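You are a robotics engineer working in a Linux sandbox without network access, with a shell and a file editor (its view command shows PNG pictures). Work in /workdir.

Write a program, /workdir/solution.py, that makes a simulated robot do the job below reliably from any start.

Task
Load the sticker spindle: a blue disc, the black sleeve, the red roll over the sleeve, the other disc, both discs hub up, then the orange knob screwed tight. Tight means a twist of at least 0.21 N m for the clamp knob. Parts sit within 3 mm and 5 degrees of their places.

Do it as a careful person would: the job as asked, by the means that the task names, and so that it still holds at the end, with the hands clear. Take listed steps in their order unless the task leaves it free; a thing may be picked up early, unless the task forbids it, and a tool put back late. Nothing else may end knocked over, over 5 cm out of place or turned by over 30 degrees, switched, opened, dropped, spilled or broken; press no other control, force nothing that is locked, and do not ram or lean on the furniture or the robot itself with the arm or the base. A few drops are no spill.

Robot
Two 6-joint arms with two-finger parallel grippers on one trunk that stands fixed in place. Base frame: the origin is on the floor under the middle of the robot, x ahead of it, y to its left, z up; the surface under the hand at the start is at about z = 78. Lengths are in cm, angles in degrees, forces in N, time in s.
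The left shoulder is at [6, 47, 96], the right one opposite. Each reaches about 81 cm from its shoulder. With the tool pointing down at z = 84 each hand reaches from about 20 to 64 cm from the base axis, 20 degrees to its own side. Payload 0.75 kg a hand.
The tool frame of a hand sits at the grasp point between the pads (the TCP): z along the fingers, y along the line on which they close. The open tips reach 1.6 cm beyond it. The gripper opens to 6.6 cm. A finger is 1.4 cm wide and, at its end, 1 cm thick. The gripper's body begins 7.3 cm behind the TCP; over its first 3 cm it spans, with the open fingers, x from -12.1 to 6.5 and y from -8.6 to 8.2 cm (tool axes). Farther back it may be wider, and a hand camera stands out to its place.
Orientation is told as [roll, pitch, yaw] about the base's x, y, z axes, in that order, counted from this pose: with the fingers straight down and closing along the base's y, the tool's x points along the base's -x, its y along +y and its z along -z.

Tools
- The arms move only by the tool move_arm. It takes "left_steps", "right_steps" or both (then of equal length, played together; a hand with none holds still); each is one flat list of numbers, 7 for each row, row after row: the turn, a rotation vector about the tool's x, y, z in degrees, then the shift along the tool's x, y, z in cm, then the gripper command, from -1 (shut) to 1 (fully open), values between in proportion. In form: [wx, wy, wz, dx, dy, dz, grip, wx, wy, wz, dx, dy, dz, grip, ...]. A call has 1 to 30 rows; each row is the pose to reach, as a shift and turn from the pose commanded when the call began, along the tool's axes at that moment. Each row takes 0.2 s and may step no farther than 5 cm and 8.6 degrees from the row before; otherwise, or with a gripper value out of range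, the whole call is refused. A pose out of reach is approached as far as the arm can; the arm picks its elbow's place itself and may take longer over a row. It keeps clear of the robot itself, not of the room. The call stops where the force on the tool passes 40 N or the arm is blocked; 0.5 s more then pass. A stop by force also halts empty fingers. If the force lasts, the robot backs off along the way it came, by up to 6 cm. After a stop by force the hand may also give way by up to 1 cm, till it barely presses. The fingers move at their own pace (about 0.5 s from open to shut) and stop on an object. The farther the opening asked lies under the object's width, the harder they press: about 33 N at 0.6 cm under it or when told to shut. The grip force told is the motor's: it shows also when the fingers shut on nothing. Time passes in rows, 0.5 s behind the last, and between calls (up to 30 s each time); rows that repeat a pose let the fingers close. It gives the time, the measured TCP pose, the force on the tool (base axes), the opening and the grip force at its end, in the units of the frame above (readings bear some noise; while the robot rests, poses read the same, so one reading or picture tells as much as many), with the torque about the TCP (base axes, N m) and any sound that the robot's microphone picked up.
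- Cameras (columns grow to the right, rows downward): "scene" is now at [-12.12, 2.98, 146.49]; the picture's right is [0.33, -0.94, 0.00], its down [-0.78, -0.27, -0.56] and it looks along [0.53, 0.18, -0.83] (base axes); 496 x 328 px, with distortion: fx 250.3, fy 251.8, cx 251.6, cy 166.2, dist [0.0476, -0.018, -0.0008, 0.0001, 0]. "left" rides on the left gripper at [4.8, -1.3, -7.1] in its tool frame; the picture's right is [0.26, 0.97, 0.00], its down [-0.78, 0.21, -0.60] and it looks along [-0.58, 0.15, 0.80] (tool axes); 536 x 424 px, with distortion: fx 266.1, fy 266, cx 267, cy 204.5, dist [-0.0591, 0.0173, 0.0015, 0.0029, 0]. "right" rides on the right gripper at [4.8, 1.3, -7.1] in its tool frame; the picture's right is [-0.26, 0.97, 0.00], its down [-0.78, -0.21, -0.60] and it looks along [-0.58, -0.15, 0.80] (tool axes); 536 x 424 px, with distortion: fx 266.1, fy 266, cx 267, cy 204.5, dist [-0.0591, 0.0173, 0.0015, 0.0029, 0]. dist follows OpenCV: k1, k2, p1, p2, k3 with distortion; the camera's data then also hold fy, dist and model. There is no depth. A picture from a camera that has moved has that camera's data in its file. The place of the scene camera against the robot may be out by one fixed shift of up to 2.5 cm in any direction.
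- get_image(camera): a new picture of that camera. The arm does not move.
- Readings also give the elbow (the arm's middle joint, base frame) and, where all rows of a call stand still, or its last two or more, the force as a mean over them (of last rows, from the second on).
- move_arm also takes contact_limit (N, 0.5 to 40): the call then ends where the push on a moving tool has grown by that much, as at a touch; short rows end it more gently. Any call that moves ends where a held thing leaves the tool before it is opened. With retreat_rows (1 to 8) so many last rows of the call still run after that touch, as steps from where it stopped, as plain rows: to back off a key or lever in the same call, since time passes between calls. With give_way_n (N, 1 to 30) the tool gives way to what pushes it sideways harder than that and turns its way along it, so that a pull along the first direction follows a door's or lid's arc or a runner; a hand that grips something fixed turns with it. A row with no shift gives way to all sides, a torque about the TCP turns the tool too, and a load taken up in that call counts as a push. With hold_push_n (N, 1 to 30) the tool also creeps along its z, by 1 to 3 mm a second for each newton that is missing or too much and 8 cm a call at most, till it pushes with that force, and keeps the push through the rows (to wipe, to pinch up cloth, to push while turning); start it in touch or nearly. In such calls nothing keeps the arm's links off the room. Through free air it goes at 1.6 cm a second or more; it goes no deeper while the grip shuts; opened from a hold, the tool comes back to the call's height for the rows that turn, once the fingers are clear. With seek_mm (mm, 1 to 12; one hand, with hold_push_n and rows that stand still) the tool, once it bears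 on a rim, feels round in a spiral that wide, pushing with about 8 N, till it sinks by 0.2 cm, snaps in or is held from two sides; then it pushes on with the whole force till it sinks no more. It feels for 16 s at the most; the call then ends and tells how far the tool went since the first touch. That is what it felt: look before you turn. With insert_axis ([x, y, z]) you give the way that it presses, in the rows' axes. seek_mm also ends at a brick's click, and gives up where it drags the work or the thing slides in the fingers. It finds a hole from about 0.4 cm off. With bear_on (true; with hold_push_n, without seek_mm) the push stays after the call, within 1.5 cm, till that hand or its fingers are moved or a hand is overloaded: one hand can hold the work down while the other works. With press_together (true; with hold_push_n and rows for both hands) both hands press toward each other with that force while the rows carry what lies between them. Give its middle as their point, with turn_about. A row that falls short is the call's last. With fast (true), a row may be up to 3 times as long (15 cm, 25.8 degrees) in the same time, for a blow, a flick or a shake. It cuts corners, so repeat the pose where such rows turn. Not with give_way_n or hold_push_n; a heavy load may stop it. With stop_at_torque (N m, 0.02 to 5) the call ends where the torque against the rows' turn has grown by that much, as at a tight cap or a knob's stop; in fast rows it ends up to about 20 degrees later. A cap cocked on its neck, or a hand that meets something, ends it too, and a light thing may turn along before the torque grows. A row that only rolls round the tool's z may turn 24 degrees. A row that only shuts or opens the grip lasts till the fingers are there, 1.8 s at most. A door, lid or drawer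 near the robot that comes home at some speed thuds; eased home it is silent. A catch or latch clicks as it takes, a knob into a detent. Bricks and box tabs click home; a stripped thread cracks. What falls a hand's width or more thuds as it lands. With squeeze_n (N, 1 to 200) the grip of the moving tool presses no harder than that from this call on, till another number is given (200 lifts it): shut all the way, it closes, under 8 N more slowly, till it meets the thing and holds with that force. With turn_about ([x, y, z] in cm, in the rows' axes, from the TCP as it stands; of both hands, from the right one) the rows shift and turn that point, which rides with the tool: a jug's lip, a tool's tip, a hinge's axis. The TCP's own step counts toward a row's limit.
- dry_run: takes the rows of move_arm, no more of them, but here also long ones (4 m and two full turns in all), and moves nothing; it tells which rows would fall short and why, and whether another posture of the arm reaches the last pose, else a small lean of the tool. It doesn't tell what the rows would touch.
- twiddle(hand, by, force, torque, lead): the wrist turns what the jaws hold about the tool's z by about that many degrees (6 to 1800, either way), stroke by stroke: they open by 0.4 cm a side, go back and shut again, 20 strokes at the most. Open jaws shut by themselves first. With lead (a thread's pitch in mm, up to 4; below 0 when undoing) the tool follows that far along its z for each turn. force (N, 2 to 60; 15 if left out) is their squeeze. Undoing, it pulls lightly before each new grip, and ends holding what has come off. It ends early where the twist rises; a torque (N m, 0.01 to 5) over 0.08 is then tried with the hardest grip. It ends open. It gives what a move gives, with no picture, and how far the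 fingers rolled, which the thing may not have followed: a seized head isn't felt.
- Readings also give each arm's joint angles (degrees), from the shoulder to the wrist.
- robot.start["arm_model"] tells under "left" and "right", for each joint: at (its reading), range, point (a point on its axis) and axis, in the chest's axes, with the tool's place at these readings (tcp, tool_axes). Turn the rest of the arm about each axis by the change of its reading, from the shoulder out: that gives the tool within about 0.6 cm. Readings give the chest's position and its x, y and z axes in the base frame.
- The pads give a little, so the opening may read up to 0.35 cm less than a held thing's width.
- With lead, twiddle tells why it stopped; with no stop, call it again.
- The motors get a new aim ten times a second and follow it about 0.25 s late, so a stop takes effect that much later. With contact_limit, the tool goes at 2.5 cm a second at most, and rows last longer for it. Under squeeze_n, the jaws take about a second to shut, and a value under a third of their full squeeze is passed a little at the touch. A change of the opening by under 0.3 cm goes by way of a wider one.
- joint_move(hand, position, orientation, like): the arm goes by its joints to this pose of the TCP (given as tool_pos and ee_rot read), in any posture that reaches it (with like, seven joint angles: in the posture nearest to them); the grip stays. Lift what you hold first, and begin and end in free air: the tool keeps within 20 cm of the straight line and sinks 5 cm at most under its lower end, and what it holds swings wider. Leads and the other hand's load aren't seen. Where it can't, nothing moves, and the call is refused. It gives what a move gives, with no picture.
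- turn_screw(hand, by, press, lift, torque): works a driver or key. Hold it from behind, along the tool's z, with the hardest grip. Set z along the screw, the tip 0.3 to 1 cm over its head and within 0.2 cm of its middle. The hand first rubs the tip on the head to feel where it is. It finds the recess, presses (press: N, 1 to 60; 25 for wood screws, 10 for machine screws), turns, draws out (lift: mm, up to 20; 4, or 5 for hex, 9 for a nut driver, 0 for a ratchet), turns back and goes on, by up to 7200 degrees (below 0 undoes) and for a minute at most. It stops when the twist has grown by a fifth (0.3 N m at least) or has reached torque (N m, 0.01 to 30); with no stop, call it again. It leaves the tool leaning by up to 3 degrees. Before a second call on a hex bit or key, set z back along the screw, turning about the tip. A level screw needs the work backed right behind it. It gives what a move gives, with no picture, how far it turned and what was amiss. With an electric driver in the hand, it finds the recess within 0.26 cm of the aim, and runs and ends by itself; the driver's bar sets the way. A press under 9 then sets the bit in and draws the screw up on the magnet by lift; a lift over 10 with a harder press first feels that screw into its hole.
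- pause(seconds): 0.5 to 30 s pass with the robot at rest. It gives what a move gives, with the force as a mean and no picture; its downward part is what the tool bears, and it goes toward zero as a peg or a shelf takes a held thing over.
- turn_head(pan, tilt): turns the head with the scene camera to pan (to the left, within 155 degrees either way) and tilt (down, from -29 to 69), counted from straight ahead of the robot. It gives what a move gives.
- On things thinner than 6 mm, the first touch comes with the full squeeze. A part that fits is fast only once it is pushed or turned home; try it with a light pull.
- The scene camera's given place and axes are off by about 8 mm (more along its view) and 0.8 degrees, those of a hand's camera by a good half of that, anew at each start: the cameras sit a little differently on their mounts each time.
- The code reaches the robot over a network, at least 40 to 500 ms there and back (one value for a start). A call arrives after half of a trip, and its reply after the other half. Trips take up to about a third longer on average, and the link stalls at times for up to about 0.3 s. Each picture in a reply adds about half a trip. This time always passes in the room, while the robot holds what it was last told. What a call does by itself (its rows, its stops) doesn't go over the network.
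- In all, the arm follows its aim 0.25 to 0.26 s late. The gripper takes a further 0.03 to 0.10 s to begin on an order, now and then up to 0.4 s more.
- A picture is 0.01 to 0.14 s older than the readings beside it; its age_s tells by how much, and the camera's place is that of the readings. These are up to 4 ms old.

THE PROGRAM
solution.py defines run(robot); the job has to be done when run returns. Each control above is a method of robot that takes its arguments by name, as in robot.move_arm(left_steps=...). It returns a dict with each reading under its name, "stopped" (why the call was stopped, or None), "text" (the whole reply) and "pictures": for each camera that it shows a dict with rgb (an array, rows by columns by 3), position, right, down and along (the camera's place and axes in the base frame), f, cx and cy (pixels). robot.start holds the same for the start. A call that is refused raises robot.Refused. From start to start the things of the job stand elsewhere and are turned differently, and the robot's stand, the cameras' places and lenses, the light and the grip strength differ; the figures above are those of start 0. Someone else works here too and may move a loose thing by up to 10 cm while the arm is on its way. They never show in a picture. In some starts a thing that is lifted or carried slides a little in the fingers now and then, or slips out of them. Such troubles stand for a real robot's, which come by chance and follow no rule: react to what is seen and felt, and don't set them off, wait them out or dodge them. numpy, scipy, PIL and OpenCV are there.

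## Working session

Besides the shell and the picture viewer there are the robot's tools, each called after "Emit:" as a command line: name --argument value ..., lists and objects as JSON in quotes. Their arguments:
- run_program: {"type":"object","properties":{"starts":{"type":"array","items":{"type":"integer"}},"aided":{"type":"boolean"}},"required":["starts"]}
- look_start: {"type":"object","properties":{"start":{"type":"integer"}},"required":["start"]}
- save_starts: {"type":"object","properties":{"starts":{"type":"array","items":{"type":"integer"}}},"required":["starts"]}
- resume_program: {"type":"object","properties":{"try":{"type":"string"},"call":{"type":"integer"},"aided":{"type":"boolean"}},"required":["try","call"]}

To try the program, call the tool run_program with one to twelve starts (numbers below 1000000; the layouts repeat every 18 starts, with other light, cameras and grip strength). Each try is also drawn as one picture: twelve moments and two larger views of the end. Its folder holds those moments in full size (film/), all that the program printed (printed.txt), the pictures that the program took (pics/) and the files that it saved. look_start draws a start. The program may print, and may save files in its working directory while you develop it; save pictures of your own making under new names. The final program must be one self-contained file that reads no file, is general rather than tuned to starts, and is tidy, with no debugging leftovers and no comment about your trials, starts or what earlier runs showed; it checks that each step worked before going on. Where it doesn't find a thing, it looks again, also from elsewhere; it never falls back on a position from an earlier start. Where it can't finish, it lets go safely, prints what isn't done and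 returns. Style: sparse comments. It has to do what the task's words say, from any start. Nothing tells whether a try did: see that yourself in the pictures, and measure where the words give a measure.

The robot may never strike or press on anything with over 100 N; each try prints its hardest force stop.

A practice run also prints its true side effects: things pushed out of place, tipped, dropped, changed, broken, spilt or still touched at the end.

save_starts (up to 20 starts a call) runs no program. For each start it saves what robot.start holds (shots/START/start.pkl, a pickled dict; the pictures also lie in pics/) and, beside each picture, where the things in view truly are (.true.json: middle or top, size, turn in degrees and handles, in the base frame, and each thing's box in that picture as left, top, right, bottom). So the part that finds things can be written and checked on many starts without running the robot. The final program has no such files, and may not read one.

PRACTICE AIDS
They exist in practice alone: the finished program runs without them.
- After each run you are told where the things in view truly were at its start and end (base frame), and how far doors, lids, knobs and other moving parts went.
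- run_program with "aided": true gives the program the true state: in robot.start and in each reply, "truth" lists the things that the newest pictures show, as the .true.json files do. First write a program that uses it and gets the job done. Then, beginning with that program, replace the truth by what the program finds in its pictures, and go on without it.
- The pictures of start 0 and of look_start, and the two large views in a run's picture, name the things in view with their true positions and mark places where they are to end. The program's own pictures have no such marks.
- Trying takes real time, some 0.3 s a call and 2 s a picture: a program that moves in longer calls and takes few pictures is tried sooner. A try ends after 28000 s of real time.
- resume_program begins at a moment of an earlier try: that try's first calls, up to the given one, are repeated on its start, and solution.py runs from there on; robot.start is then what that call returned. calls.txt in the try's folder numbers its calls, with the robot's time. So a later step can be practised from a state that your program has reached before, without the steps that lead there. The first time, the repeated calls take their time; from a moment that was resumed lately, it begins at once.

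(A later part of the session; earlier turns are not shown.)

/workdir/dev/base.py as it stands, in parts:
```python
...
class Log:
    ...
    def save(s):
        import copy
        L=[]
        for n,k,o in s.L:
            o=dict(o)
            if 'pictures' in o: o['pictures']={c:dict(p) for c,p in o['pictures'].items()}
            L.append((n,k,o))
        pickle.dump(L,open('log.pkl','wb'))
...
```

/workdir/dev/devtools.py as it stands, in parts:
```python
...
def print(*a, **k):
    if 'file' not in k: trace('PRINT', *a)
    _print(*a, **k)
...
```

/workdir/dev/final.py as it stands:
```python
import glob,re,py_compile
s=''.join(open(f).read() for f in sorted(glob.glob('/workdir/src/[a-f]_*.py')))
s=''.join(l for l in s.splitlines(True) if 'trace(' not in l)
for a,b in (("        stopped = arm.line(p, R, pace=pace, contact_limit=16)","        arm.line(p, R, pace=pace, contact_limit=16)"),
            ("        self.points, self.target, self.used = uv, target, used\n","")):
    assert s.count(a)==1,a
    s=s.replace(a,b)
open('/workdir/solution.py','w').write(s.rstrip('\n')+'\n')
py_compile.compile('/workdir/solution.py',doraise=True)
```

```bash
cd /workdir && grep -n -B16 -A16 "left the hand" runs/035_start25/trace.txt | cut -c1-200; grep -n "astray\|lost" runs/035_start*/trace.txt | head -20
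```

```text
37-[23 50] left disc loose q 1.00 cover 0.38 [-0.1  -0.    0.07]
38-[23 50] left disc loose q 1.00 cover 0.38 [-0.09 -0.    0.07]
39-[23 50] left knob loose q 1.00 cover 1.00 [-0.05  0.01 -0.02]
40-[23 50] spindle [42.26 -8.34 78.01] True
41-[23 50] disc [35.06  4.26 78.01] True
42-[23 50] sleeve [34.07 -7.45 78.01] True
43-[23 50] roll [ 38.8  -25.19  78.01] True
44-[23 50] disc [50.73  9.31 78.01] True
45-[23 50] knob [ 50.25 -10.29  78.01] True
46-[23 50] route disc 0.09 right [ 6. 60. 45.] None
47-[26 60] right spindle loose q 0.71 cover 0.59 [0.18 0.03 0.01]
48-[26 60] right disc loose q 1.00 cover 1.00 [ 0.25 -0.02 -0.04]
49-[26 60] right disc loose q 1.00 cover 0.58 [ 0.19 -0.08  0.01]
50-[28 63] right disc loose q 1.00 cover 0.89 [ 0.04  0.01 -0.08]
51-[32 68] in hand disc q 1.00 cover 0.85 [0.41 0.11 2.28] [0.01 0.01 0.02] [ 0.36 -0.25 -0.04] gap 4.41
52-[35 72] in hand disc q 0.38 cover 0.84 [0.78 0.08 4.76] [0.36 0.08 2.48] [  0.34 -13.1   -0.01] gap 0.02
53:[35 72] PRINT Trying again: the disc left the hand
54-[36 74] STOP stopped in row 1 (right hand): the held thing left the tool; the comma []
55-[41 86] left spindle loose q 0.91 cover 1.00 [-0.03 -0.14 -0.13]
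56-[41 86] left disc lost q 1.00 cover 1.00 [ 1.42 -2.44  0.17]
57-[41 86]    surprise disc lost
58-[41 86] left sleeve loose q 1.00 cover 0.74 [-0.09 -0.01 -0.04]
59-[41 86] left roll loose q 0.91 cover 0.61 [-0.15 -0.01 -0.01]
60-[41 86] left disc loose q 1.00 cover 0.73 [-0.21  0.02  0.12]
61-[41 86] left knob loose q 0.95 cover 1.00 [-0.1  -0.05 -0.03]
62-[41 86] route disc 0.17 right [ 6. 90. 45.] None
63-[44 95] right disc loose q 1.00 cover 1.00 [ 0.1  -0.07 -0.07]
64-[44 95] right disc loose q 1.00 cover 1.00 [ 0.04 -0.04 -0.04]
65-[46 99] right disc loose q 1.00 cover 0.91 [ 0.04 -0.   -0.06]
66-[46 99] right disc loose q 0.98 cover 0.42 [-0.13 -0.11  0.07]
67-[46 99] right disc loose q 0.98 cover 0.42 [-0.13 -0.11  0.07]
68-[49 103] STOP stopped in row 1 (right hand): the force on the tool changed by as muc []
69-[52 107] in hand disc q 1.00 cover 0.85 [0.44 0.04 2.27] [-0.    0.05  0.06] [ 0.42  0.04 -0.04] gap 4.41
runs/035_start25/trace.txt:56:[41 86] left disc lost q 1.00 cover 1.00 [ 1.42 -2.44  0.17]
runs/035_start25/trace.txt:57:[41 86]    surprise disc lost
runs/035_start43/trace.txt:40:[24 52] right sleeve lost q 0.35 cover 1.00 [ 5.2  20.6   0.05]
runs/035_start43/trace.txt:43:[33 68] left sleeve lost q 1.00 cover 1.00 [-10.05 -20.68   0.04]
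runs/035_start43/trace.txt:44:[33 68]    surprise sleeve lost
runs/035_start61/trace.txt:46:[24 56] right sleeve lost q 0.18 cover 1.00 [ 8.66  4.43 -0.  ]
runs/035_start61/trace.txt:51:[26 59] right sleeve lost q 0.07 cover 0.57 [-12.73  17.56  -0.08]
runs/035_start61/trace.txt:52:[26 59] right sleeve lost q 0.22 cover 1.00 [ 2.97  6.49 -0.01]
runs/035_start61/trace.txt:55:[33 72] right sleeve lost q 0.28 cover 1.00 [ 3.92  4.4  -0.  ]
runs/035_start61/trace.txt:61:[35 77] right sleeve lost q 1.00 cover 1.00 [ 2.58  3.65 -0.06]
runs/035_start61/trace.txt:62:[35 77]    surprise sleeve lost
```

View /workdir/runs/035_start25/film.png

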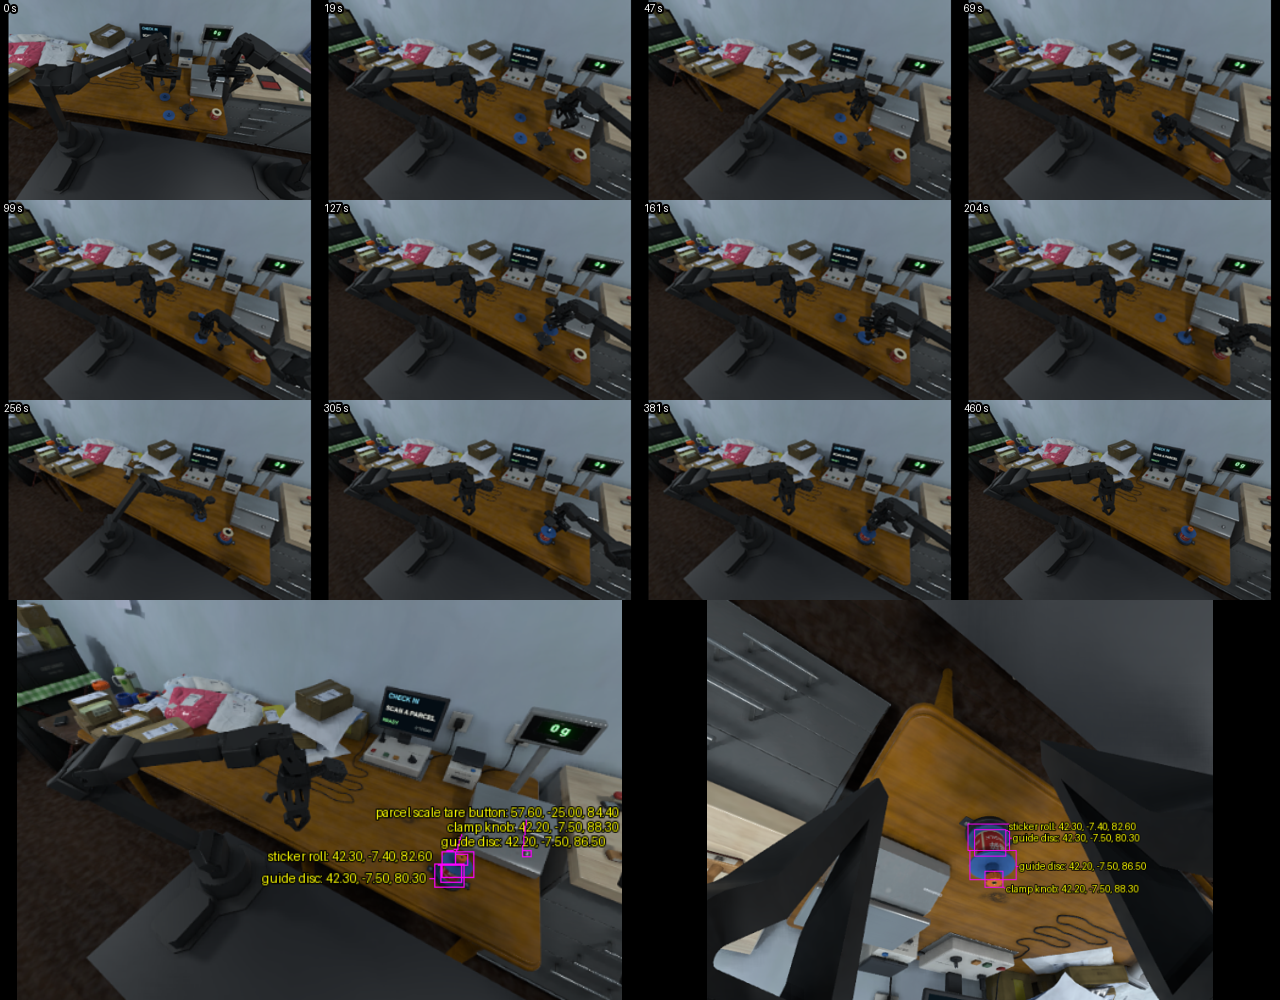

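```bash
cd /workdir && python dev/final.py && python dev/lint.py solution.py | grep -v "unused local" && cp solution.py dev/final_2.py && grep -n "trace\|open(\|pickle\|print(" solution.py; grep -n "#" solution.py | head -40; ls runs | sed 's/.*start//' | sort -n | uniq | tr '\n' ' '; ls shots | sort -n | tr '\n' ' '
```

```text
unused top {'run'}
unused attrs set()
unknown self attrs set()
long lines []
1626:                print('Trying again:', trouble)
1639:                print('The hand is not yet clear:', trouble)
1647:        print('Stopped:', trouble)
1650:        print('The spindle is loaded and the knob is tight.')
1653:        print('Not done:', ', '.join(undone + ['the knob is not tight']))
132:# ---------------------------------------------------------------- pictures
140:# solid: cylinders as (radius, bottom, top)
141:# edges: (style, radius, height, 1 at an upper end or -1 at a lower, the contrast that drops across it)
333:# ---------------------------------------------------------------- fitting outlines
529:# ---------------------------------------------------------------- calibration
586:# ---------------------------------------------------------------- arms
785:# ---------------------------------------------------------------- the table and the things on it
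787:# heights above a part's foot: where the fingers pinch it, and how low their tips may go
970:# ---------------------------------------------------------------- moving about and seeing
972:# each part in its order, with the height of its seat above the table
977:# the front of the plate that carries the arms
1267:# ---------------------------------------------------------------- the job
1269:# leans of the fingers against a part's axis, for a part that stands and for one that is toppled
1273:# twists in N m: one that is safely tight, and the one that is aimed for
0 1 2 3 4 5 6 7 8 9 10 11 12 13 14 15 16 17 18 19 20 21 22 23 24 25 26 27 28 37 38 39 40 42 43 44 46 47 48 49 51 52 53 54 55 56 57 58 59 60 61 62 63 64 65 66 67 68 69 70 71 72 73 74 75 76 77 78 79 80 81 82 83 84 86 101 102 103 104 105 106 107 108 109 110 111 112 113 114 115 116 117 118 119 120 121 122 123 124 0 1 2 3 4 5 6 7 8 9 10 11 12 13 14 15 16 17 18 19 20 21 22 23 24 25 26 27 28 29 30 31 32 33 34 35 
```

Emit:
run_program --starts '[125,126,127,128,129,130,131,132,133,134,135,136]'

```text
start 125: the program ran to its end; ended at 423 s after 232 calls; force stops 0; side effects: none; picture: runs/036_start125/film.png
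truly, at the start (base frame, cm): guide disc middle [30.4, 36.0, 78.9], turned 39.0 degrees; core sleeve middle [36.7, -5.6, 80.2], turned 167.0 degrees; sticker roll middle [43.5, 1.7, 80.8], turned 45.0 degrees; guide disc middle [43.2, 33.1, 78.9], turned -14.0 degrees; clamp knob middle [32.2, 3.1, 78.9], turned -10.0 degrees; parcel scale tare button middle [52.6, -5.0, 84.4], slid to -0.0 (shut 0.0, open 0.2); parcel scale middle [64.5, 1.0, 97.0], turned -90.0 degrees; rubber stamp middle [61.0, -26.0, 90.9], turned -80.0 degrees
truly, at the end (base frame, cm): guide disc middle [37.2, 12.5, 86.5], turned 25.0 degrees; sticker roll middle [37.2, 12.3, 82.6], turned 44.0 degrees; guide disc middle [37.2, 12.5, 80.3], turned -45.0 degrees; clamp knob middle [37.2, 12.5, 88.3], turned -159.0 degrees
truly, parts that move: parcel scale tare button slides from 0 (shut) to 2 (open) mm: -0 at the start, -0 to -0 on the way, -0 at the end; mode dial turns from -40 (shut) to 40 (open) degrees: -40 at the start, -40 to -40 on the way, -40 at the end; undo key slides from 0 (shut) to 3 (open) mm: -0 at the start, -0 to -0 on the way, -0 at the end; print key slides from 0 (shut) to 3 (open) mm: -0 at the start, -0 to -0 on the way, -0 at the end; feed key slides from 0 (shut) to 3 (open) mm: -0 at the start, -0 to -0 on the way, -0 at the end
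The spindle is loaded and the knob is tight.

start 126: the program ran to its end; ended at 435 s after 260 calls; force stops 0; side effects: none; picture: runs/036_start126/film.png
truly, at the start (base frame, cm): guide disc middle [40.4, 24.9, 78.9], turned -178.0 degrees; core sleeve middle [47.8, -9.0, 80.2], turned 129.0 degrees; sticker roll middle [36.0, -14.3, 80.8], turned 6.0 degrees; guide disc middle [38.1, 13.0, 78.9], turned -90.0 degrees; clamp knob middle [32.7, 2.1, 78.9], turned 161.0 degrees; parcel scale tare button middle [57.6, -15.0, 84.4], slid to -0.0 (shut 0.0, open 0.2)
truly, at the end (base frame, cm): guide disc middle [42.3, 2.5, 86.5], turned 167.0 degrees; sticker roll middle [42.4, 2.6, 82.6], turned 34.0 degrees; guide disc middle [42.2, 2.6, 80.3], turned -87.0 degrees; clamp knob middle [42.2, 2.5, 88.3], turned 95.0 degrees
truly, parts that move: parcel scale tare button slides from 0 (shut) to 2 (open) mm: -0 at the start, -0 to -0 on the way, -0 at the end; feed key slides from 0 (shut) to 3 (open) mm: -0 at the start, -0 to -0 on the way, -0 at the end
The spindle is loaded and the knob is tight.

start 127: the program ran to its end; ended at 395 s after 252 calls; force stops 0; side effects: none; picture: runs/036_start127/film.png
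truly, at the start (base frame, cm): guide disc middle [38.3, 13.4, 78.9], turned 74.0 degrees; core sleeve middle [32.6, -15.4, 80.2], turned -51.0 degrees; sticker roll middle [47.1, -24.4, 80.8], turned -126.0 degrees; guide disc middle [51.5, 8.5, 78.9], turned -95.0 degrees; clamp knob middle [34.3, -10.1, 78.9], turned 71.0 degrees; parcel scale tare button middle [57.6, -25.0, 84.4], slid to -0.0 (shut 0.0, open 0.2)
truly, at the end (base frame, cm): guide disc middle [42.2, -7.5, 86.5], turned 74.0 degrees; sticker roll middle [42.2, -7.5, 82.6], turned -111.0 degrees; guide disc middle [42.2, -7.5, 80.3], turned -109.0 degrees; clamp knob middle [42.2, -7.5, 88.3], turned 5.0 degrees; parcel scale tare button middle [57.6, -25.0, 84.4], slid to -0.0 (shut 0.0, open 0.2)
truly, parts that move: parcel scale tare button slides from 0 (shut) to 2 (open) mm: -0 at the start, -0 to -0 on the way, -0 at the end; mode dial turns from -40 (shut) to 40 (open) degrees: -40 at the start, -40 to -40 on the way, -40 at the end; undo key slides from 0 (shut) to 3 (open) mm: -0 at the start, -0 to -0 on the way, -0 at the end; print key slides from 0 (shut) to 3 (open) mm: -0 at the start, -0 to -0 on the way, -0 at the end; feed key slides from 0 (shut) to 3 (open) mm: -0 at the start, -0 to -0 on the way, -0 at the end
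The spindle is loaded and the knob is tight.

start 128: the program ran to its end; ended at 439 s after 235 calls; force stops 0; side effects: none; picture: runs/036_start128/film.png
truly, at the start (base frame, cm): guide disc middle [37.2, 18.2, 78.9], turned 151.0 degrees; core sleeve middle [52.5, 16.6, 80.2], turned 74.0 degrees; sticker roll middle [42.9, -6.5, 80.8], turned 164.0 degrees; guide disc middle [54.5, 26.9, 78.9], turned -105.0 degrees; clamp knob middle [39.3, 3.4, 78.9], turned -65.0 degrees; parcel scale tare button middle [62.6, -10.0, 84.4], slid to -0.0 (shut 0.0, open 0.2)
truly, at the end (base frame, cm): guide disc middle [47.3, 7.5, 80.3], turned 151.0 degrees; sticker roll middle [47.3, 7.4, 82.6], turned 179.0 degrees; guide disc middle [47.2, 7.5, 86.5], turned -135.0 degrees; clamp knob middle [47.2, 7.5, 88.3], turned -133.0 degrees
truly, parts that move: parcel scale tare button slides from 0 (shut) to 2 (open) mm: -0 at the start, -0 to -0 on the way, -0 at the end; feed key slides from 0 (shut) to 3 (open) mm: -0 at the start, -0 to -0 on the way, -0 at the end; mode dial turns from -40 (shut) to 40 (open) degrees: -40 at the start, -40 to -40 on the way, -40 at the end; undo key slides from 0 (shut) to 3 (open) mm: -0 at the start, -0 to -0 on the way, -0 at the end; print key slides from 0 (shut) to 3 (open) mm: -0 at the start, -0 to -0 on the way, -0 at the end
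The spindle is loaded and the knob is tight.

start 129: the program ran to its end; ended at 372 s after 228 calls; force stops 0; side effects: none; picture: runs/036_start129/film.png
truly, at the start (base frame, cm): guide disc middle [34.1, 11.9, 78.9], turned -85.0 degrees; core sleeve middle [51.3, 7.3, 80.2], turned 89.0 degrees; sticker roll middle [35.0, -16.0, 80.8], turned -152.0 degrees; guide disc middle [46.5, 15.8, 78.9], turned -167.0 degrees; clamp knob middle [27.0, -6.6, 78.9], turned 104.0 degrees; parcel scale tare button middle [52.6, -20.0, 84.4], slid to -0.0 (shut 0.0, open 0.2); parcel scale middle [64.5, -14.0, 97.0], turned -90.0 degrees; rubber stamp middle [61.0, -41.0, 90.9], turned -80.0 degrees
truly, at the end (base frame, cm): guide disc middle [37.2, -2.5, 80.3], turned -100.0 degrees; sticker roll middle [37.3, -2.5, 82.6], turned -169.0 degrees; guide disc middle [37.2, -2.5, 86.5], turned 164.0 degrees; clamp knob middle [37.2, -2.5, 88.3], turned 80.0 degrees; parcel scale tare button middle [52.6, -20.0, 84.4], slid to -0.0 (shut 0.0, open 0.2)
truly, parts that move: parcel scale tare button slides from 0 (shut) to 2 (open) mm: -0 at the start, -0 to -0 on the way, -0 at the end; feed key slides from 0 (shut) to 3 (open) mm: -0 at the start, -0 to -0 on the way, -0 at the end; mode dial turns from -40 (shut) to 40 (open) degrees: -40 at the start, -40 to -40 on the way, -40 at the end; undo key slides from 0 (shut) to 3 (open) mm: -0 at the start, -0 to -0 on the way, -0 at the end; printer lid turns from 0 (shut) to 105 (open) degrees: -0 at the start, -0 to -0 on the way, -0 at the end; print key slides from 0 (shut) to 3 (open) mm: -0 at the start, -0 to -0 on the way, -0 at the end
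The spindle is loaded and the knob is tight.

start 130: the program ran to its end; ended at 379 s after 255 calls; force stops 0; side effects: none; picture: runs/036_start130/film.png
truly, at the start (base frame, cm): guide disc middle [39.8, 24.5, 78.9], turned -92.0 degrees; core sleeve middle [37.1, -13.0, 80.2], turned -135.0 degrees; sticker roll middle [28.3, -16.2, 80.8], turned -28.0 degrees; guide disc middle [40.1, 12.5, 78.9], turned 107.0 degrees; clamp knob middle [48.6, 4.7, 78.9], turned 121.0 degrees; parcel scale tare button middle [52.6, -20.0, 84.4], slid to -0.0 (shut 0.0, open 0.2)
truly, at the end (base frame, cm): guide disc middle [37.2, -2.5, 86.5], turned -129.0 degrees; sticker roll middle [37.1, -2.5, 82.6], turned -11.0 degrees; guide disc middle [37.2, -2.5, 80.3], turned 92.0 degrees; clamp knob middle [37.2, -2.5, 88.3], turned 114.0 degrees; parcel scale tare button middle [52.6, -20.0, 84.4], slid to -0.0 (shut 0.0, open 0.2); rubber stamp middle [61.0, -41.0, 90.9], turned -80.0 degrees
truly, parts that move: parcel scale tare button slides from 0 (shut) to 2 (open) mm: -0 at the start, -0 to -0 on the way, -0 at the end; undo key slides from 0 (shut) to 3 (open) mm: -0 at the start, -0 to -0 on the way, -0 at the end; print key slides from 0 (shut) to 3 (open) mm: -0 at the start, -0 to -0 on the way, -0 at the end; feed key slides from 0 (shut) to 3 (open) mm: -0 at the start, -0 to -0 on the way, -0 at the end; mode dial turns from -40 (shut) to 40 (open) degrees: -40 at the start, -40 to -40 on the way, -40 at the end
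Trying again: the right arm was stopped on its way up
Trying again: the right arm was stopped on its way up
The spindle is loaded and the knob is tight.

start 131: the program ran to its end; ended at 334 s after 229 calls; force stops 0; side effects: none; picture: runs/036_start131/film.png
truly, at the start (base frame, cm): guide disc middle [26.7, -9.3, 78.9], turned -38.0 degrees; core sleeve middle [44.4, -27.2, 80.2], turned 21.0 degrees; sticker roll middle [30.3, -24.4, 80.8], turned 146.0 degrees; guide disc middle [32.2, 15.1, 78.9], turned -163.0 degrees; clamp knob middle [45.5, -13.4, 78.9], turned -155.0 degrees; parcel scale tare button middle [52.6, -30.0, 84.4], slid to -0.0 (shut 0.0, open 0.2); parcel scale middle [64.5, -24.0, 97.0], turned -90.0 degrees; rubber stamp middle [61.0, -51.0, 90.9], turned -80.0 degrees
truly, at the end (base frame, cm): guide disc middle [37.2, -12.6, 80.3], turned -66.0 degrees; core sleeve middle [37.2, -12.5, 83.4], turned 28.0 degrees; sticker roll middle [37.1, -12.6, 82.6], turned 149.0 degrees; guide disc middle [37.2, -12.5, 86.5], turned 180.0 degrees; clamp knob middle [37.2, -12.5, 88.3], turned 63.0 degrees; parcel scale tare button middle [52.6, -30.0, 84.4], slid to -0.0 (shut 0.0, open 0.2)
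truly, parts that move: parcel scale tare button slides from 0 (shut) to 2 (open) mm: -0 at the start, -0 to -0 on the way, -0 at the end; feed key slides from 0 (shut) to 3 (open) mm: -0 at the start, -0 to -0 on the way, -0 at the end
The spindle is loaded and the knob is tight.

start 132: the program ran to its end; ended at 454 s after 243 calls; force stops 0; side effects: none; picture: runs/036_start132/film.png
truly, at the start (base frame, cm): guide disc middle [30.6, 25.7, 78.9], turned 117.0 degrees; core sleeve middle [45.5, -7.1, 80.2], turned 64.0 degrees; sticker roll middle [37.4, 0.9, 80.8], turned -75.0 degrees; guide disc middle [44.9, 25.3, 78.9], turned 13.0 degrees; clamp knob middle [29.1, 3.4, 78.9], turned -104.0 degrees; parcel scale tare button middle [52.6, -5.0, 84.4], slid to -0.0 (shut 0.0, open 0.2); rubber stamp middle [61.0, -26.0, 90.9], turned -80.0 degrees; parcel scale middle [64.5, 1.0, 97.0], turned -90.0 degrees
truly, at the end (base frame, cm): guide disc middle [37.3, 12.5, 80.3], turned 118.0 degrees; sticker roll middle [37.3, 12.4, 82.6], turned -60.0 degrees; guide disc middle [37.2, 12.5, 86.5], turned 14.0 degrees; clamp knob middle [37.2, 12.5, 88.3], turned -93.0 degrees; rubber stamp middle [61.0, -26.0, 90.9], turned -80.0 degrees
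truly, parts that move: parcel scale tare button slides from 0 (shut) to 2 (open) mm: -0 at the start, -0 to -0 on the way, -0 at the end; mode dial turns from -40 (shut) to 40 (open) degrees: -40 at the start, -40 to -40 on the way, -40 at the end; undo key slides from 0 (shut) to 3 (open) mm: -0 at the start, -0 to -0 on the way, -0 at the end; feed key slides from 0 (shut) to 3 (open) mm: -0 at the start, -0 to -0 on the way, -0 at the end; printer lid turns from 0 (shut) to 105 (open) degrees: -0 at the start, -0 to -0 on the way, -0 at the end
The spindle is loaded and the knob is tight.

start 133: the program ran to its end; ended at 388 s after 250 calls; force stops 0; side effects: none; picture: runs/036_start133/film.png
truly, at the start (base frame, cm): guide disc middle [34.9, 5.0, 78.9], turned 94.0 degrees; core sleeve middle [34.1, -6.7, 80.2], turned -99.0 degrees; sticker roll middle [39.0, -24.3, 80.8], turned -37.0 degrees; guide disc middle [50.5, 10.1, 78.9], turned -58.0 degrees; clamp knob middle [50.2, -9.3, 78.9], turned 38.0 degrees; parcel scale tare button middle [57.6, -25.0, 84.4], slid to -0.0 (shut 0.0, open 0.2)
truly, at the end (base frame, cm): guide disc middle [42.2, -7.5, 80.3], turned 80.0 degrees; sticker roll middle [42.3, -7.5, 82.6], turned -23.0 degrees; guide disc middle [42.1, -7.5, 86.5], turned -73.0 degrees; clamp knob middle [42.2, -7.5, 88.3], turned -150.0 degrees; parcel scale tare button middle [57.6, -25.0, 84.4], slid to -0.0 (shut 0.0, open 0.2)
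truly, parts that move: parcel scale tare button slides from 0 (shut) to 2 (open) mm: -0 at the start, -0 to -0 on the way, -0 at the end; feed key slides from 0 (shut) to 3 (open) mm: -0 at the start, -0 to -0 on the way, -0 at the end; mode dial turns from -40 (shut) to 40 (open) degrees: -40 at the start, -40 to -40 on the way, -40 at the end; undo key slides from 0 (shut) to 3 (open) mm: -0 at the start, -0 to -0 on the way, -0 at the end; print key slides from 0 (shut) to 3 (open) mm: -0 at the start, -0 to -0 on the way, -0 at the end
The spindle is loaded and the knob is tight.

start 134: the program ran to its end; ended at 436 s after 236 calls; force stops 0; side effects: none; picture: runs/036_start134/film.png
truly, at the start (base frame, cm): guide disc middle [36.4, 13.2, 78.9], turned -159.0 degrees; core sleeve middle [48.6, -3.5, 80.2], turned 93.0 degrees; sticker roll middle [49.4, -20.9, 80.8], turned -94.0 degrees; guide disc middle [49.3, 7.0, 78.9], turned -127.0 degrees; clamp knob middle [36.3, -2.9, 78.9], turned -52.0 degrees; parcel scale tare button middle [57.6, -25.0, 84.4], slid to -0.0 (shut 0.0, open 0.2); parcel scale middle [69.5, -19.0, 97.0], turned -90.0 degrees
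truly, at the end (base frame, cm): guide disc middle [42.2, -7.5, 86.5], turned -162.0 degrees; sticker roll middle [42.3, -7.5, 82.6], turned -90.0 degrees; guide disc middle [42.2, -7.6, 80.3], turned -146.0 degrees; clamp knob middle [42.2, -7.5, 88.3], turned 8.0 degrees; parcel scale tare button middle [57.6, -25.0, 84.4], slid to -0.0 (shut 0.0, open 0.2)
truly, parts that move: parcel scale tare button slides from 0 (shut) to 2 (open) mm: -0 at the start, -0 to -0 on the way, -0 at the end; mode dial turns from -40 (shut) to 40 (open) degrees: -40 at the start, -40 to -40 on the way, -40 at the end; undo key slides from 0 (shut) to 3 (open) mm: -0 at the start, -0 to -0 on the way, -0 at the end; feed key slides from 0 (shut) to 3 (open) mm: -0 at the start, -0 to -0 on the way, -0 at the end
The spindle is loaded and the knob is tight.

start 135: the program ran to its end; ended at 375 s after 252 calls; force stops 0; side effects: none; picture: runs/036_start135/film.png
truly, at the start (base frame, cm): guide disc middle [42.5, 18.4, 78.9], turned 27.0 degrees; core sleeve middle [39.9, -2.8, 80.2], turned 101.0 degrees; sticker roll middle [53.1, -4.8, 80.8], turned -95.0 degrees; guide disc middle [56.7, 20.0, 78.9], turned -5.0 degrees; clamp knob middle [38.8, -12.9, 78.9], turned 73.0 degrees; parcel scale tare button middle [62.6, -10.0, 84.4], slid to -0.0 (shut 0.0, open 0.2)
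truly, at the end (base frame, cm): guide disc middle [47.2, 7.5, 80.3], turned 28.0 degrees; sticker roll middle [47.1, 7.6, 82.6], turned -92.0 degrees; guide disc middle [47.2, 7.5, 86.5], turned -20.0 degrees; clamp knob middle [47.2, 7.5, 88.3], turned 45.0 degrees
truly, parts that move: parcel scale tare button slides from 0 (shut) to 2 (open) mm: -0 at the start, -0 to -0 on the way, -0 at the end; mode dial turns from -40 (shut) to 40 (open) degrees: -40 at the start, -40 to -40 on the way, -40 at the end; undo key slides from 0 (shut) to 3 (open) mm: -0 at the start, -0 to -0 on the way, -0 at the end; feed key slides from 0 (shut) to 3 (open) mm: -0 at the start, -0 to -0 on the way, -0 at the end; print key slides from 0 (shut) to 3 (open) mm: -0 at the start, -0 to -0 on the way, -0 at the end
The spindle is loaded and the knob is tight.

start 136: the program ran to its end; ended at 420 s after 264 calls; force stops 0; side effects: none; picture: runs/036_start136/film.png
truly, at the start (base frame, cm): guide disc middle [28.9, -4.4, 78.9], turned -10.0 degrees; core sleeve middle [45.3, -8.3, 80.2], turned 178.0 degrees; sticker roll middle [53.3, -5.4, 80.8], turned -26.0 degrees; guide disc middle [34.9, 13.1, 78.9], turned 91.0 degrees; clamp knob middle [31.7, -21.3, 78.9], turned -68.0 degrees; parcel scale tare button middle [52.6, -30.0, 84.4], slid to -0.0 (shut 0.0, open 0.2); parcel scale middle [64.5, -24.0, 97.0], turned -90.0 degrees; rubber stamp middle [61.0, -51.0, 90.9], turned -80.0 degrees
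truly, at the end (base frame, cm): guide disc middle [37.2, -12.6, 80.3], turned -25.0 degrees; core sleeve middle [37.2, -12.5, 83.4], turned 164.0 degrees; sticker roll middle [37.3, -12.5, 82.6], turned -26.0 degrees; guide disc middle [37.2, -12.5, 86.5], turned 76.0 degrees; clamp knob middle [37.2, -12.5, 88.3], turned -152.0 degrees; parcel scale tare button middle [52.6, -30.0, 84.4], slid to -0.0 (shut 0.0, open 0.2)
truly, parts that move: parcel scale tare button slides from 0 (shut) to 2 (open) mm: -0 at the start, -0 to -0 on the way, -0 at the end; feed key slides from 0 (shut) to 3 (open) mm: -0 at the start, -0 to -0 on the way, -0 at the end; mode dial turns from -40 (shut) to 40 (open) degrees: -40 at the start, -40 to -40 on the way, -40 at the end; undo key slides from 0 (shut) to 3 (open) mm: -0 at the start, -0 to -0 on the way, -0 at the end; print key slides from 0 (shut) to 3 (open) mm: -0 at the start, -0 to -0 on the way, -0 at the end; printer lid turns from 0 (shut) to 105 (open) degrees: -0 at the start, -0 to -0 on the way, -0 at the end
The spindle is loaded and the knob is tight.
```

```bash
cd /workdir && ls runs/036_start130 && grep -n -i "stop" runs/036_start130/calls.txt | cut -c1-300 | head -30; sed -n 1,12p runs/036_start130/calls.txt | cut -c1-300; sed -n 586,785p solution.py
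```

```text
calls.txt
film
film.png
pics
printed.txt
solution.py
1 2.9 s move_arm
2 5.8 s move_arm
3 6.9 s turn_head
4 7.0 s get_image
5 11.2 s move_arm
6 11.3 s get_image
7 14.9 s move_arm
8 15.0 s get_image
9 21.1 s move_arm
10 21.2 s get_image
11 25.1 s move_arm
12 25.2 s get_image
# ---------------------------------------------------------------- arms

FRICTION = np.array([.15, 1.05, .45, .2, .25, .2]) * DEG
OPEN = 6.6
MOST_ROWS = 26


class Arm:
    """One arm, commanded in calibrated coordinates. q always holds joint angles as they are read."""

    def __init__(self, robot, hand, survey):
        self.robot, self.hand, self.survey = robot, hand, survey
        self.chain = Chain(robot.start, hand)
        self.index = survey.add(np.zeros(15), ARM_SPREAD)
        self.read(robot.start)
        p, R = tool_reading(robot.start, hand)
        view = View(robot.start['pictures'][hand])
        self.mount = (view.p - p) @ R, R.T @ view.R
        self.aim, self.lead, self.opening = self.q.copy(), np.zeros(6), OPEN
        self.finger_fits = self.looks = 0
        self.mishaps = []

    def read(self, reply):
        guess = np.array(reply[self.hand + '_joint angles'])[JOINTS] * DEG
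        self.q = self.chain.inverse(*tool_reading(reply, self.hand), guess)
        self.gap, self.reply = reply[self.hand + '_finger_gap'], reply
        return reply

    def offsets(self, q):
        """True minus read joint angles, and their derivative by this arm's nine joint unknowns."""
        slope = np.hstack([np.eye(6), np.zeros((6, 3))])
        slope[SAGGING, [6, 7, 8]] = self.chain.forward(q)[2][2, SAGGING] / 50
        return slope @ self.survey.x[self.index[:9]], slope

    def pose(self, q=None):
        q = self.q if q is None else q
        return self.chain.forward(q + self.offsets(q)[0])[:2]

    def camera(self, q):
        offsets, slope = self.offsets(q)
        p, R, J = self.chain.forward(q + offsets)
        x = self.survey.x[self.index]
        lever, twist = R @ (self.mount[0] + x[9:12]), np.zeros((6, 15))
        twist[:, :9] = np.vstack([J[:3] - skew(lever) @ J[3:], J[3:]]) @ slope
        twist[:3, 9:12] = twist[3:, 12:] = R
        return p + lever, R @ turn(x[12:]) @ self.mount[1], twist, p, R

    def picture(self):
        view = View(self.robot.get_image(camera=self.hand)['pictures'][self.hand])
        R = view.R @ self.mount[1].T
        view.q = self.chain.inverse(view.p - R @ self.mount[0], R, self.q)
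        self.place(view)
        return view

    def place(self, view):
        """Puts a picture's camera where the calibration has it, and masks the fingers."""
        view.p, view.R, _, p, R = self.camera(view.q)
        view.blind[:] = 0
        for side in (-1, 1):
            for corners in (finger_corners, block_corners):
                view.mask(p + corners(self.gap, side) @ R.T)

    def joints(self, p, R, near=None):
        """The readings at which the tool truly has this pose."""
        near = self.q if near is None else near
        q = self.chain.inverse(p, R, near + self.offsets(near)[0])
        return q - self.offsets(q - self.offsets(q)[0])[0]

    def posture(self, p, R):
        """As joints, in the elbow-up posture with the wrist unwound."""
        heading, sign = self.chain.heading(p), np.sign(self.chain.axes[0, 2])
        waist = self.chain.zero[0] + sign * (heading - self.chain.heading(self.chain.points[4]))
        return self.joints(p, R, np.array([waist, -30 * DEG, 95 * DEG, 0, 70 * DEG, 0]))

    def margin(self, p, R):
        """How far the joints stay from their stops and from a straight wrist, which is singular."""
        q, (low, high) = self.posture(p, R), self.chain.limits.T
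        return min(*(q - low), *(high - q), q[4] - 8 * DEG) if norm(self.pose(q)[0] - p) < .1 else 0.

    @property
    def loaded(self):
        return self.opening == 0 and self.gap > 1

    def send(self, rows, aim, **options):
        grip = np.clip(self.opening / OPEN * 2 - 1, -1, 1)
        steps = [float(value) for row in rows for value in (*row, grip)]
        reply = self.read(self.robot.move_arm(**{self.hand + '_steps': steps}, **options))
        self.aim = aim
        if reply['stopped'] or 'seek_mm' in options:
            self.aim, self.lead = self.q.copy(), np.zeros(6)
        return reply['stopped']

    def aim_at(self, aims, **options):
        """Sends a row for each aim, and more between those that lie too far apart."""
        p0, R0, _ = self.chain.forward(self.aim)
        rows = [np.zeros(6)]
        for p, R, _ in map(self.chain.forward, aims):
            row = np.r_[turn_vector(R0.T @ R) / DEG, (p - p0) @ R0]
            step = row - rows[-1]
            rows.extend(np.linspace(rows[-1], row, 2 + int(max(norm(step[:3]) / 8.4, norm(step[3:]) / 4.9)))[1:])
        return self.send(rows[1:], aims[-1], **options)

    def follow(self, path, **options):
        """Plays a joint path. The aim leads each joint by its friction, in the way it is to move."""
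        if np.abs(self.aim - self.q).max() > 6 * DEG:
            self.aim_at([self.q + np.clip(self.aim - self.q, -3 * DEG, 3 * DEG)])
            self.aim, self.lead = self.q.copy(), np.zeros(6)
        q, aims, lead = self.q, [self.aim], self.lead
        for target in path:
            step = np.where(np.abs(target - q) > 2e-4, target - q, 0)
            new_lead = np.where(step != 0, np.sign(step) * FRICTION, lead)
            aims.append(aims[-1] + step + new_lead - lead)
            q, lead = q + step, new_lead
        stopped = self.aim_at(aims[1:], **options)
        if not stopped:
            short = q - self.q
            self.lead = np.clip(lead + np.where(short * lead < 0, .4, 1) * short, -FRICTION, FRICTION)
        return stopped

    def line(self, p, R, pace=1.5, **options):
        p0, R0 = self.pose()
        swing = turn_vector(R @ R0.T)
        count = int(np.clip(np.ceil(max(norm(p - p0) / pace, norm(swing) / (4 * DEG))), 1, MOST_ROWS))
        path = [self.q]
        for f in np.arange(1, count + 1) / count:
            path.append(self.joints(p0 + f * (p - p0), turn(f * swing) @ R0, path[-1]))
        return self.follow(path[1:] + path[-1:], **options)

    def ease(self, p, R):
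        """A guarded line; False if it is blocked. The joints' friction alone can trip a low guard."""
        for limit in (15, 21, 28):
            if not self.line(p, R, .5, contact_limit=limit):
                return norm(self.pose()[0] - p) < 1.2
            if norm(self.pose()[0] - p) < .3:
                return True
        return False

    def swing(self, p, R):
        """Goes through free air by the joints; the shoulder lifts the hand where its way would sag."""
        goal = self.posture(p, R)
        floor = min(self.chain.forward(q)[0][2] for q in (self.q, goal)) - .5

        def between(f):
            q = self.q + f * (goal - self.q)
            p_now, _, J = self.chain.forward(q)
            q[1] += max(floor - p_now[2], 0) * J[2, 1] / max(J[2, 1] ** 2, 400)
            return q

        for _ in range(4):
            poses = [self.chain.forward(between(f)) for f in np.linspace(0, 1, 9)]
            length = max(max(norm(a[0] - b[0]) / 2.8, norm(turn_vector(a[1].T @ b[1])) / (5.5 * DEG))
                         for a, b in zip(poses, poses[1:]))
            count = max(int(np.ceil(8 * length)), 1)
            path = [between(f) for f in np.arange(1, count + 1) / count][:MOST_ROWS]
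            if self.follow(path + path[-1:]):
                raise Trouble(f'the {self.hand} arm was stopped on its way')
            if count <= MOST_ROWS:
                break

    def settle(self, p, R, point=np.zeros(3), within=.08, tries=5):
        """Trims the pose till a point that rides with the tool is where it should be."""
        for _ in range(tries):
            p_now, R_now = self.pose()
            error = p_now + R_now @ point - p - R @ point
            if norm(error * [1, 1, .4]) < within and norm(turn_vector(R_now.T @ R)) < .7 * DEG:
                break
            self.line(p, R)

    def rest(self, **options):
        self.send(np.zeros((2, 6)), self.aim, **options)

    def relax(self):
        """Drops the lead over the joints' friction, which makes the hand creep while the wrist turns."""
        self.aim_at([self.aim - self.lead])
        self.lead = np.zeros(6)

    def grip(self, opening, **options):
        self.opening = opening
        self.rest(**options)

    def roll(self, angle, pace, **options):
        """Turns the wrist alone, clockwise seen from above."""
        count = max(int(np.ceil(abs(angle) / pace)), 1)
        rows = [(0, 0, angle / DEG * (i + 1) / count, 0, 0, 0) for i in range(count)]
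        return self.send(rows, self.aim + np.eye(6)[5] * angle * self.chain.roll_sign, **options)

    def room_to_roll(self, direction):
        return (direction * self.chain.roll_sign * (self.chain.limits[5] - self.q[5])).max() - 15 * DEG

    def twist(self):
        """The torque against a clockwise turn of the wrist."""
        return -float(self.reply[self.hand + '_ft_torque'] @ tool_reading(self.reply, self.hand)[1][:, 2])

    def feel_down(self):
        """Feels round on a rim till the held part sinks."""
        down = self.pose()[1].T @ -UP
        self.send(np.zeros((3, 6)), self.aim, hold_push_n=7, seek_mm=4, insert_axis=down.tolist())


# ---------------------------------------------------------------- the table and the things on it
```

View /workdir/runs/036_start130/film.png

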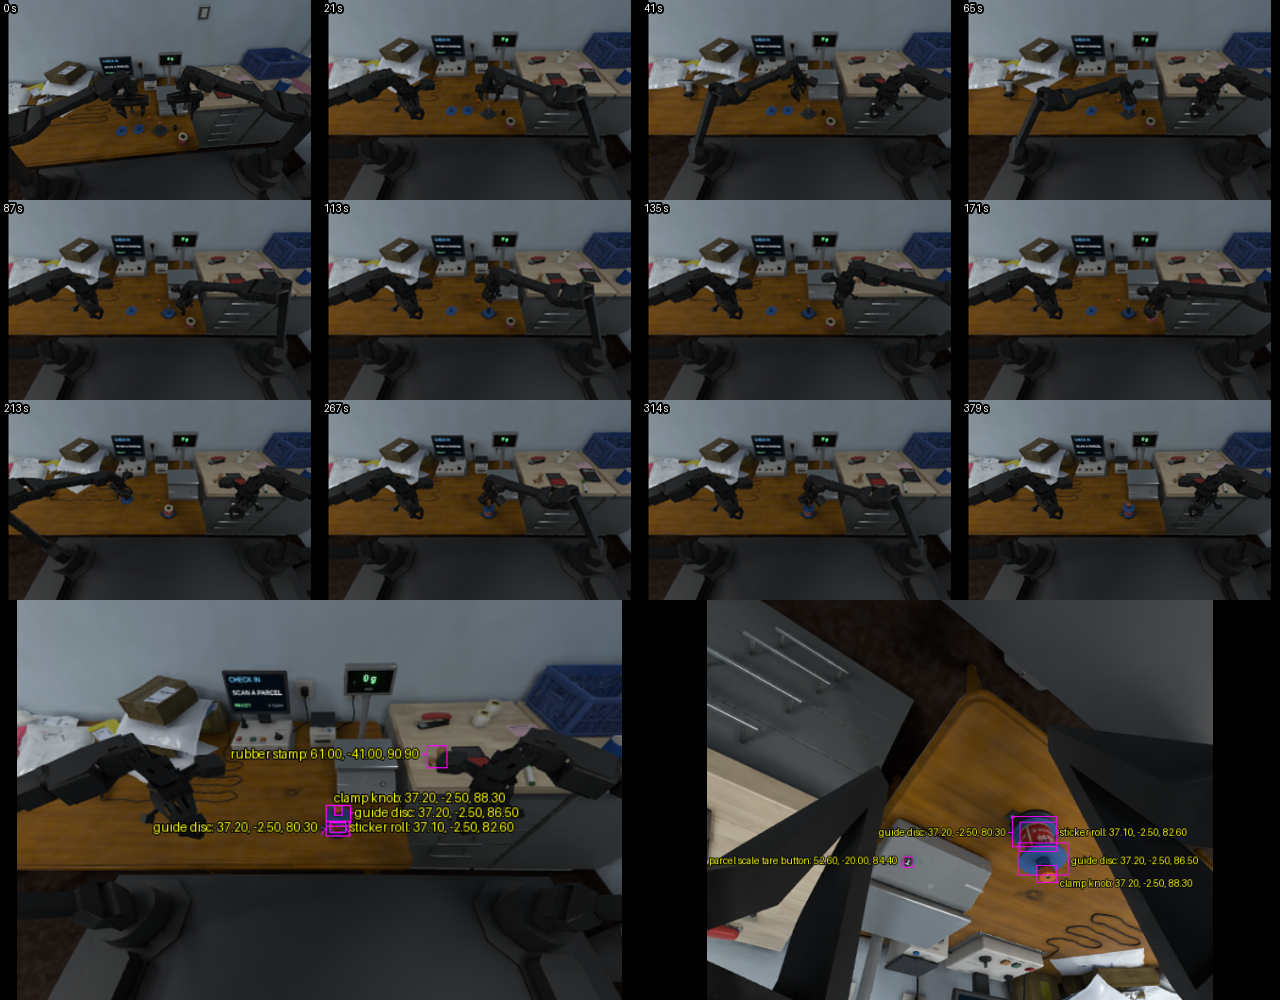

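```bash
cd /workdir && awk '$2>118 && $2<185' runs/036_start130/calls.txt | tr '\n' ';'; echo; python - <<'E'
import glob,re,json
from PIL import Image, ImageDraw
calls=[l.split() for l in open('runs/036_start130/calls.txt')]
fs=sorted(f for f in glob.glob('runs/036_start130/pics/*_right.png'))
print([f.split('/')[-1] for f in fs])
E
```

```text
80 119.3 s move_arm;81 119.4 s get_image;82 120.8 s move_arm;83 123.0 s move_arm;84 124.0 s move_arm;85 124.1 s get_image;86 125.5 s move_arm;87 127.8 s move_arm;88 128.8 s move_arm;89 130.4 s move_arm;90 132.3 s move_arm;91 133.9 s move_arm;92 135.1 s move_arm;93 135.2 s get_image;94 137.2 s move_arm;95 137.3 s get_image;96 139.8 s move_arm;97 139.9 s get_image;98 141.3 s move_arm;99 143.3 s move_arm;100 144.4 s move_arm;101 144.5 s get_image;102 145.8 s move_arm;103 147.2 s move_arm;104 147.4 s get_image;105 149.8 s move_arm;106 150.8 s move_arm;107 152.0 s move_arm;108 153.6 s move_arm;109 155.1 s move_arm;110 155.2 s get_image;111 157.2 s move_arm;112 157.3 s get_image;113 159.8 s move_arm;114 160.0 s get_image;115 161.4 s move_arm;116 163.6 s move_arm;117 164.7 s move_arm;118 164.8 s get_image;119 166.1 s move_arm;120 167.5 s move_arm;121 167.8 s get_image;122 169.8 s move_arm;123 169.9 s get_image;124 171.2 s move_arm;125 173.7 s move_arm;126 173.8 s get_image;127 174.9 s move_arm;128 176.0 s move_arm;129 176.1 s get_image;130 178.9 s move_arm;131 179.1 s get_image;132 180.8 s move_arm;133 181.8 s move_arm;134 182.0 s get_image;135 183.9 s move_arm;136 184.0 s get_image;
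['000_right.png', '007_right.png', '010_right.png', '013_right.png', '015_right.png', '064_right.png', '067_right.png', '070_right.png', '074_right.png', '076_right.png', '080_right.png', '082_right.png', '084_right.png', '087_right.png', '089_right.png', '095_right.png', '097_right.png', '100_right.png', '104_right.png', '114_right.png', '116_right.png', '118_right.png', '123_right.png', '126_right.png', '133_right.png', '135_right.png', '137_right.png', '142_right.png', '145_right.png', '147_right.png', '151_right.png', '154_right.png', '156_right.png', '160_right.png', '162_right.png', '164_right.png', '166_right.png', '171_right.png', '292_right.png']
```

```bash
cd /workdir && python - <<'E'
from PIL import Image, ImageDraw
fs=['104','114','116','118','123','126','133','135','137','142','145','147']
W=Image.new('RGB',(4*400,3*316))
for i,f in enumerate(fs):
    im=Image.open(f'runs/036_start130/pics/{f}_right.png').convert('RGB').resize((400,316))
    ImageDraw.Draw(im).text((4,4),f,fill=(255,255,0))
    W.paste(im,((i%4)*400,(i//4)*316))
W.save('/tmp/m130.png')
E
grep -h "STOP" runs/0*/trace.txt | sed 's/.*STOP //' | cut -c1-70 | sed 's/row [0-9]*/row N/; s/left hand\|right hand/hand/' | sort | uniq -c | sort -rn | head
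```

```text
    126 stopped in row N (hand): the force on the tool changed by as much
    126 stopped in row N (hand): the force on the tool changed by as muc
     56 stopped in row N (hand): the torque grew by the amount asked; th
     44 stopped in row N (hand): the torque grew by the amount asked; t
     43 stopped in row N (hand): it sank and bears again, or is held fro
     31 stopped in row N (hand): it sank and bears again, or is held from
     12 stopped in row N (hand): the held thing left the tool; the comma
      9 stopped in row N (hand): the torque grew by the amount asked; the
      7 stopped in row N (hand): the force on the tool passed its limit a
      6 stopped in row N (hand): the held thing left the tool; the comman
```

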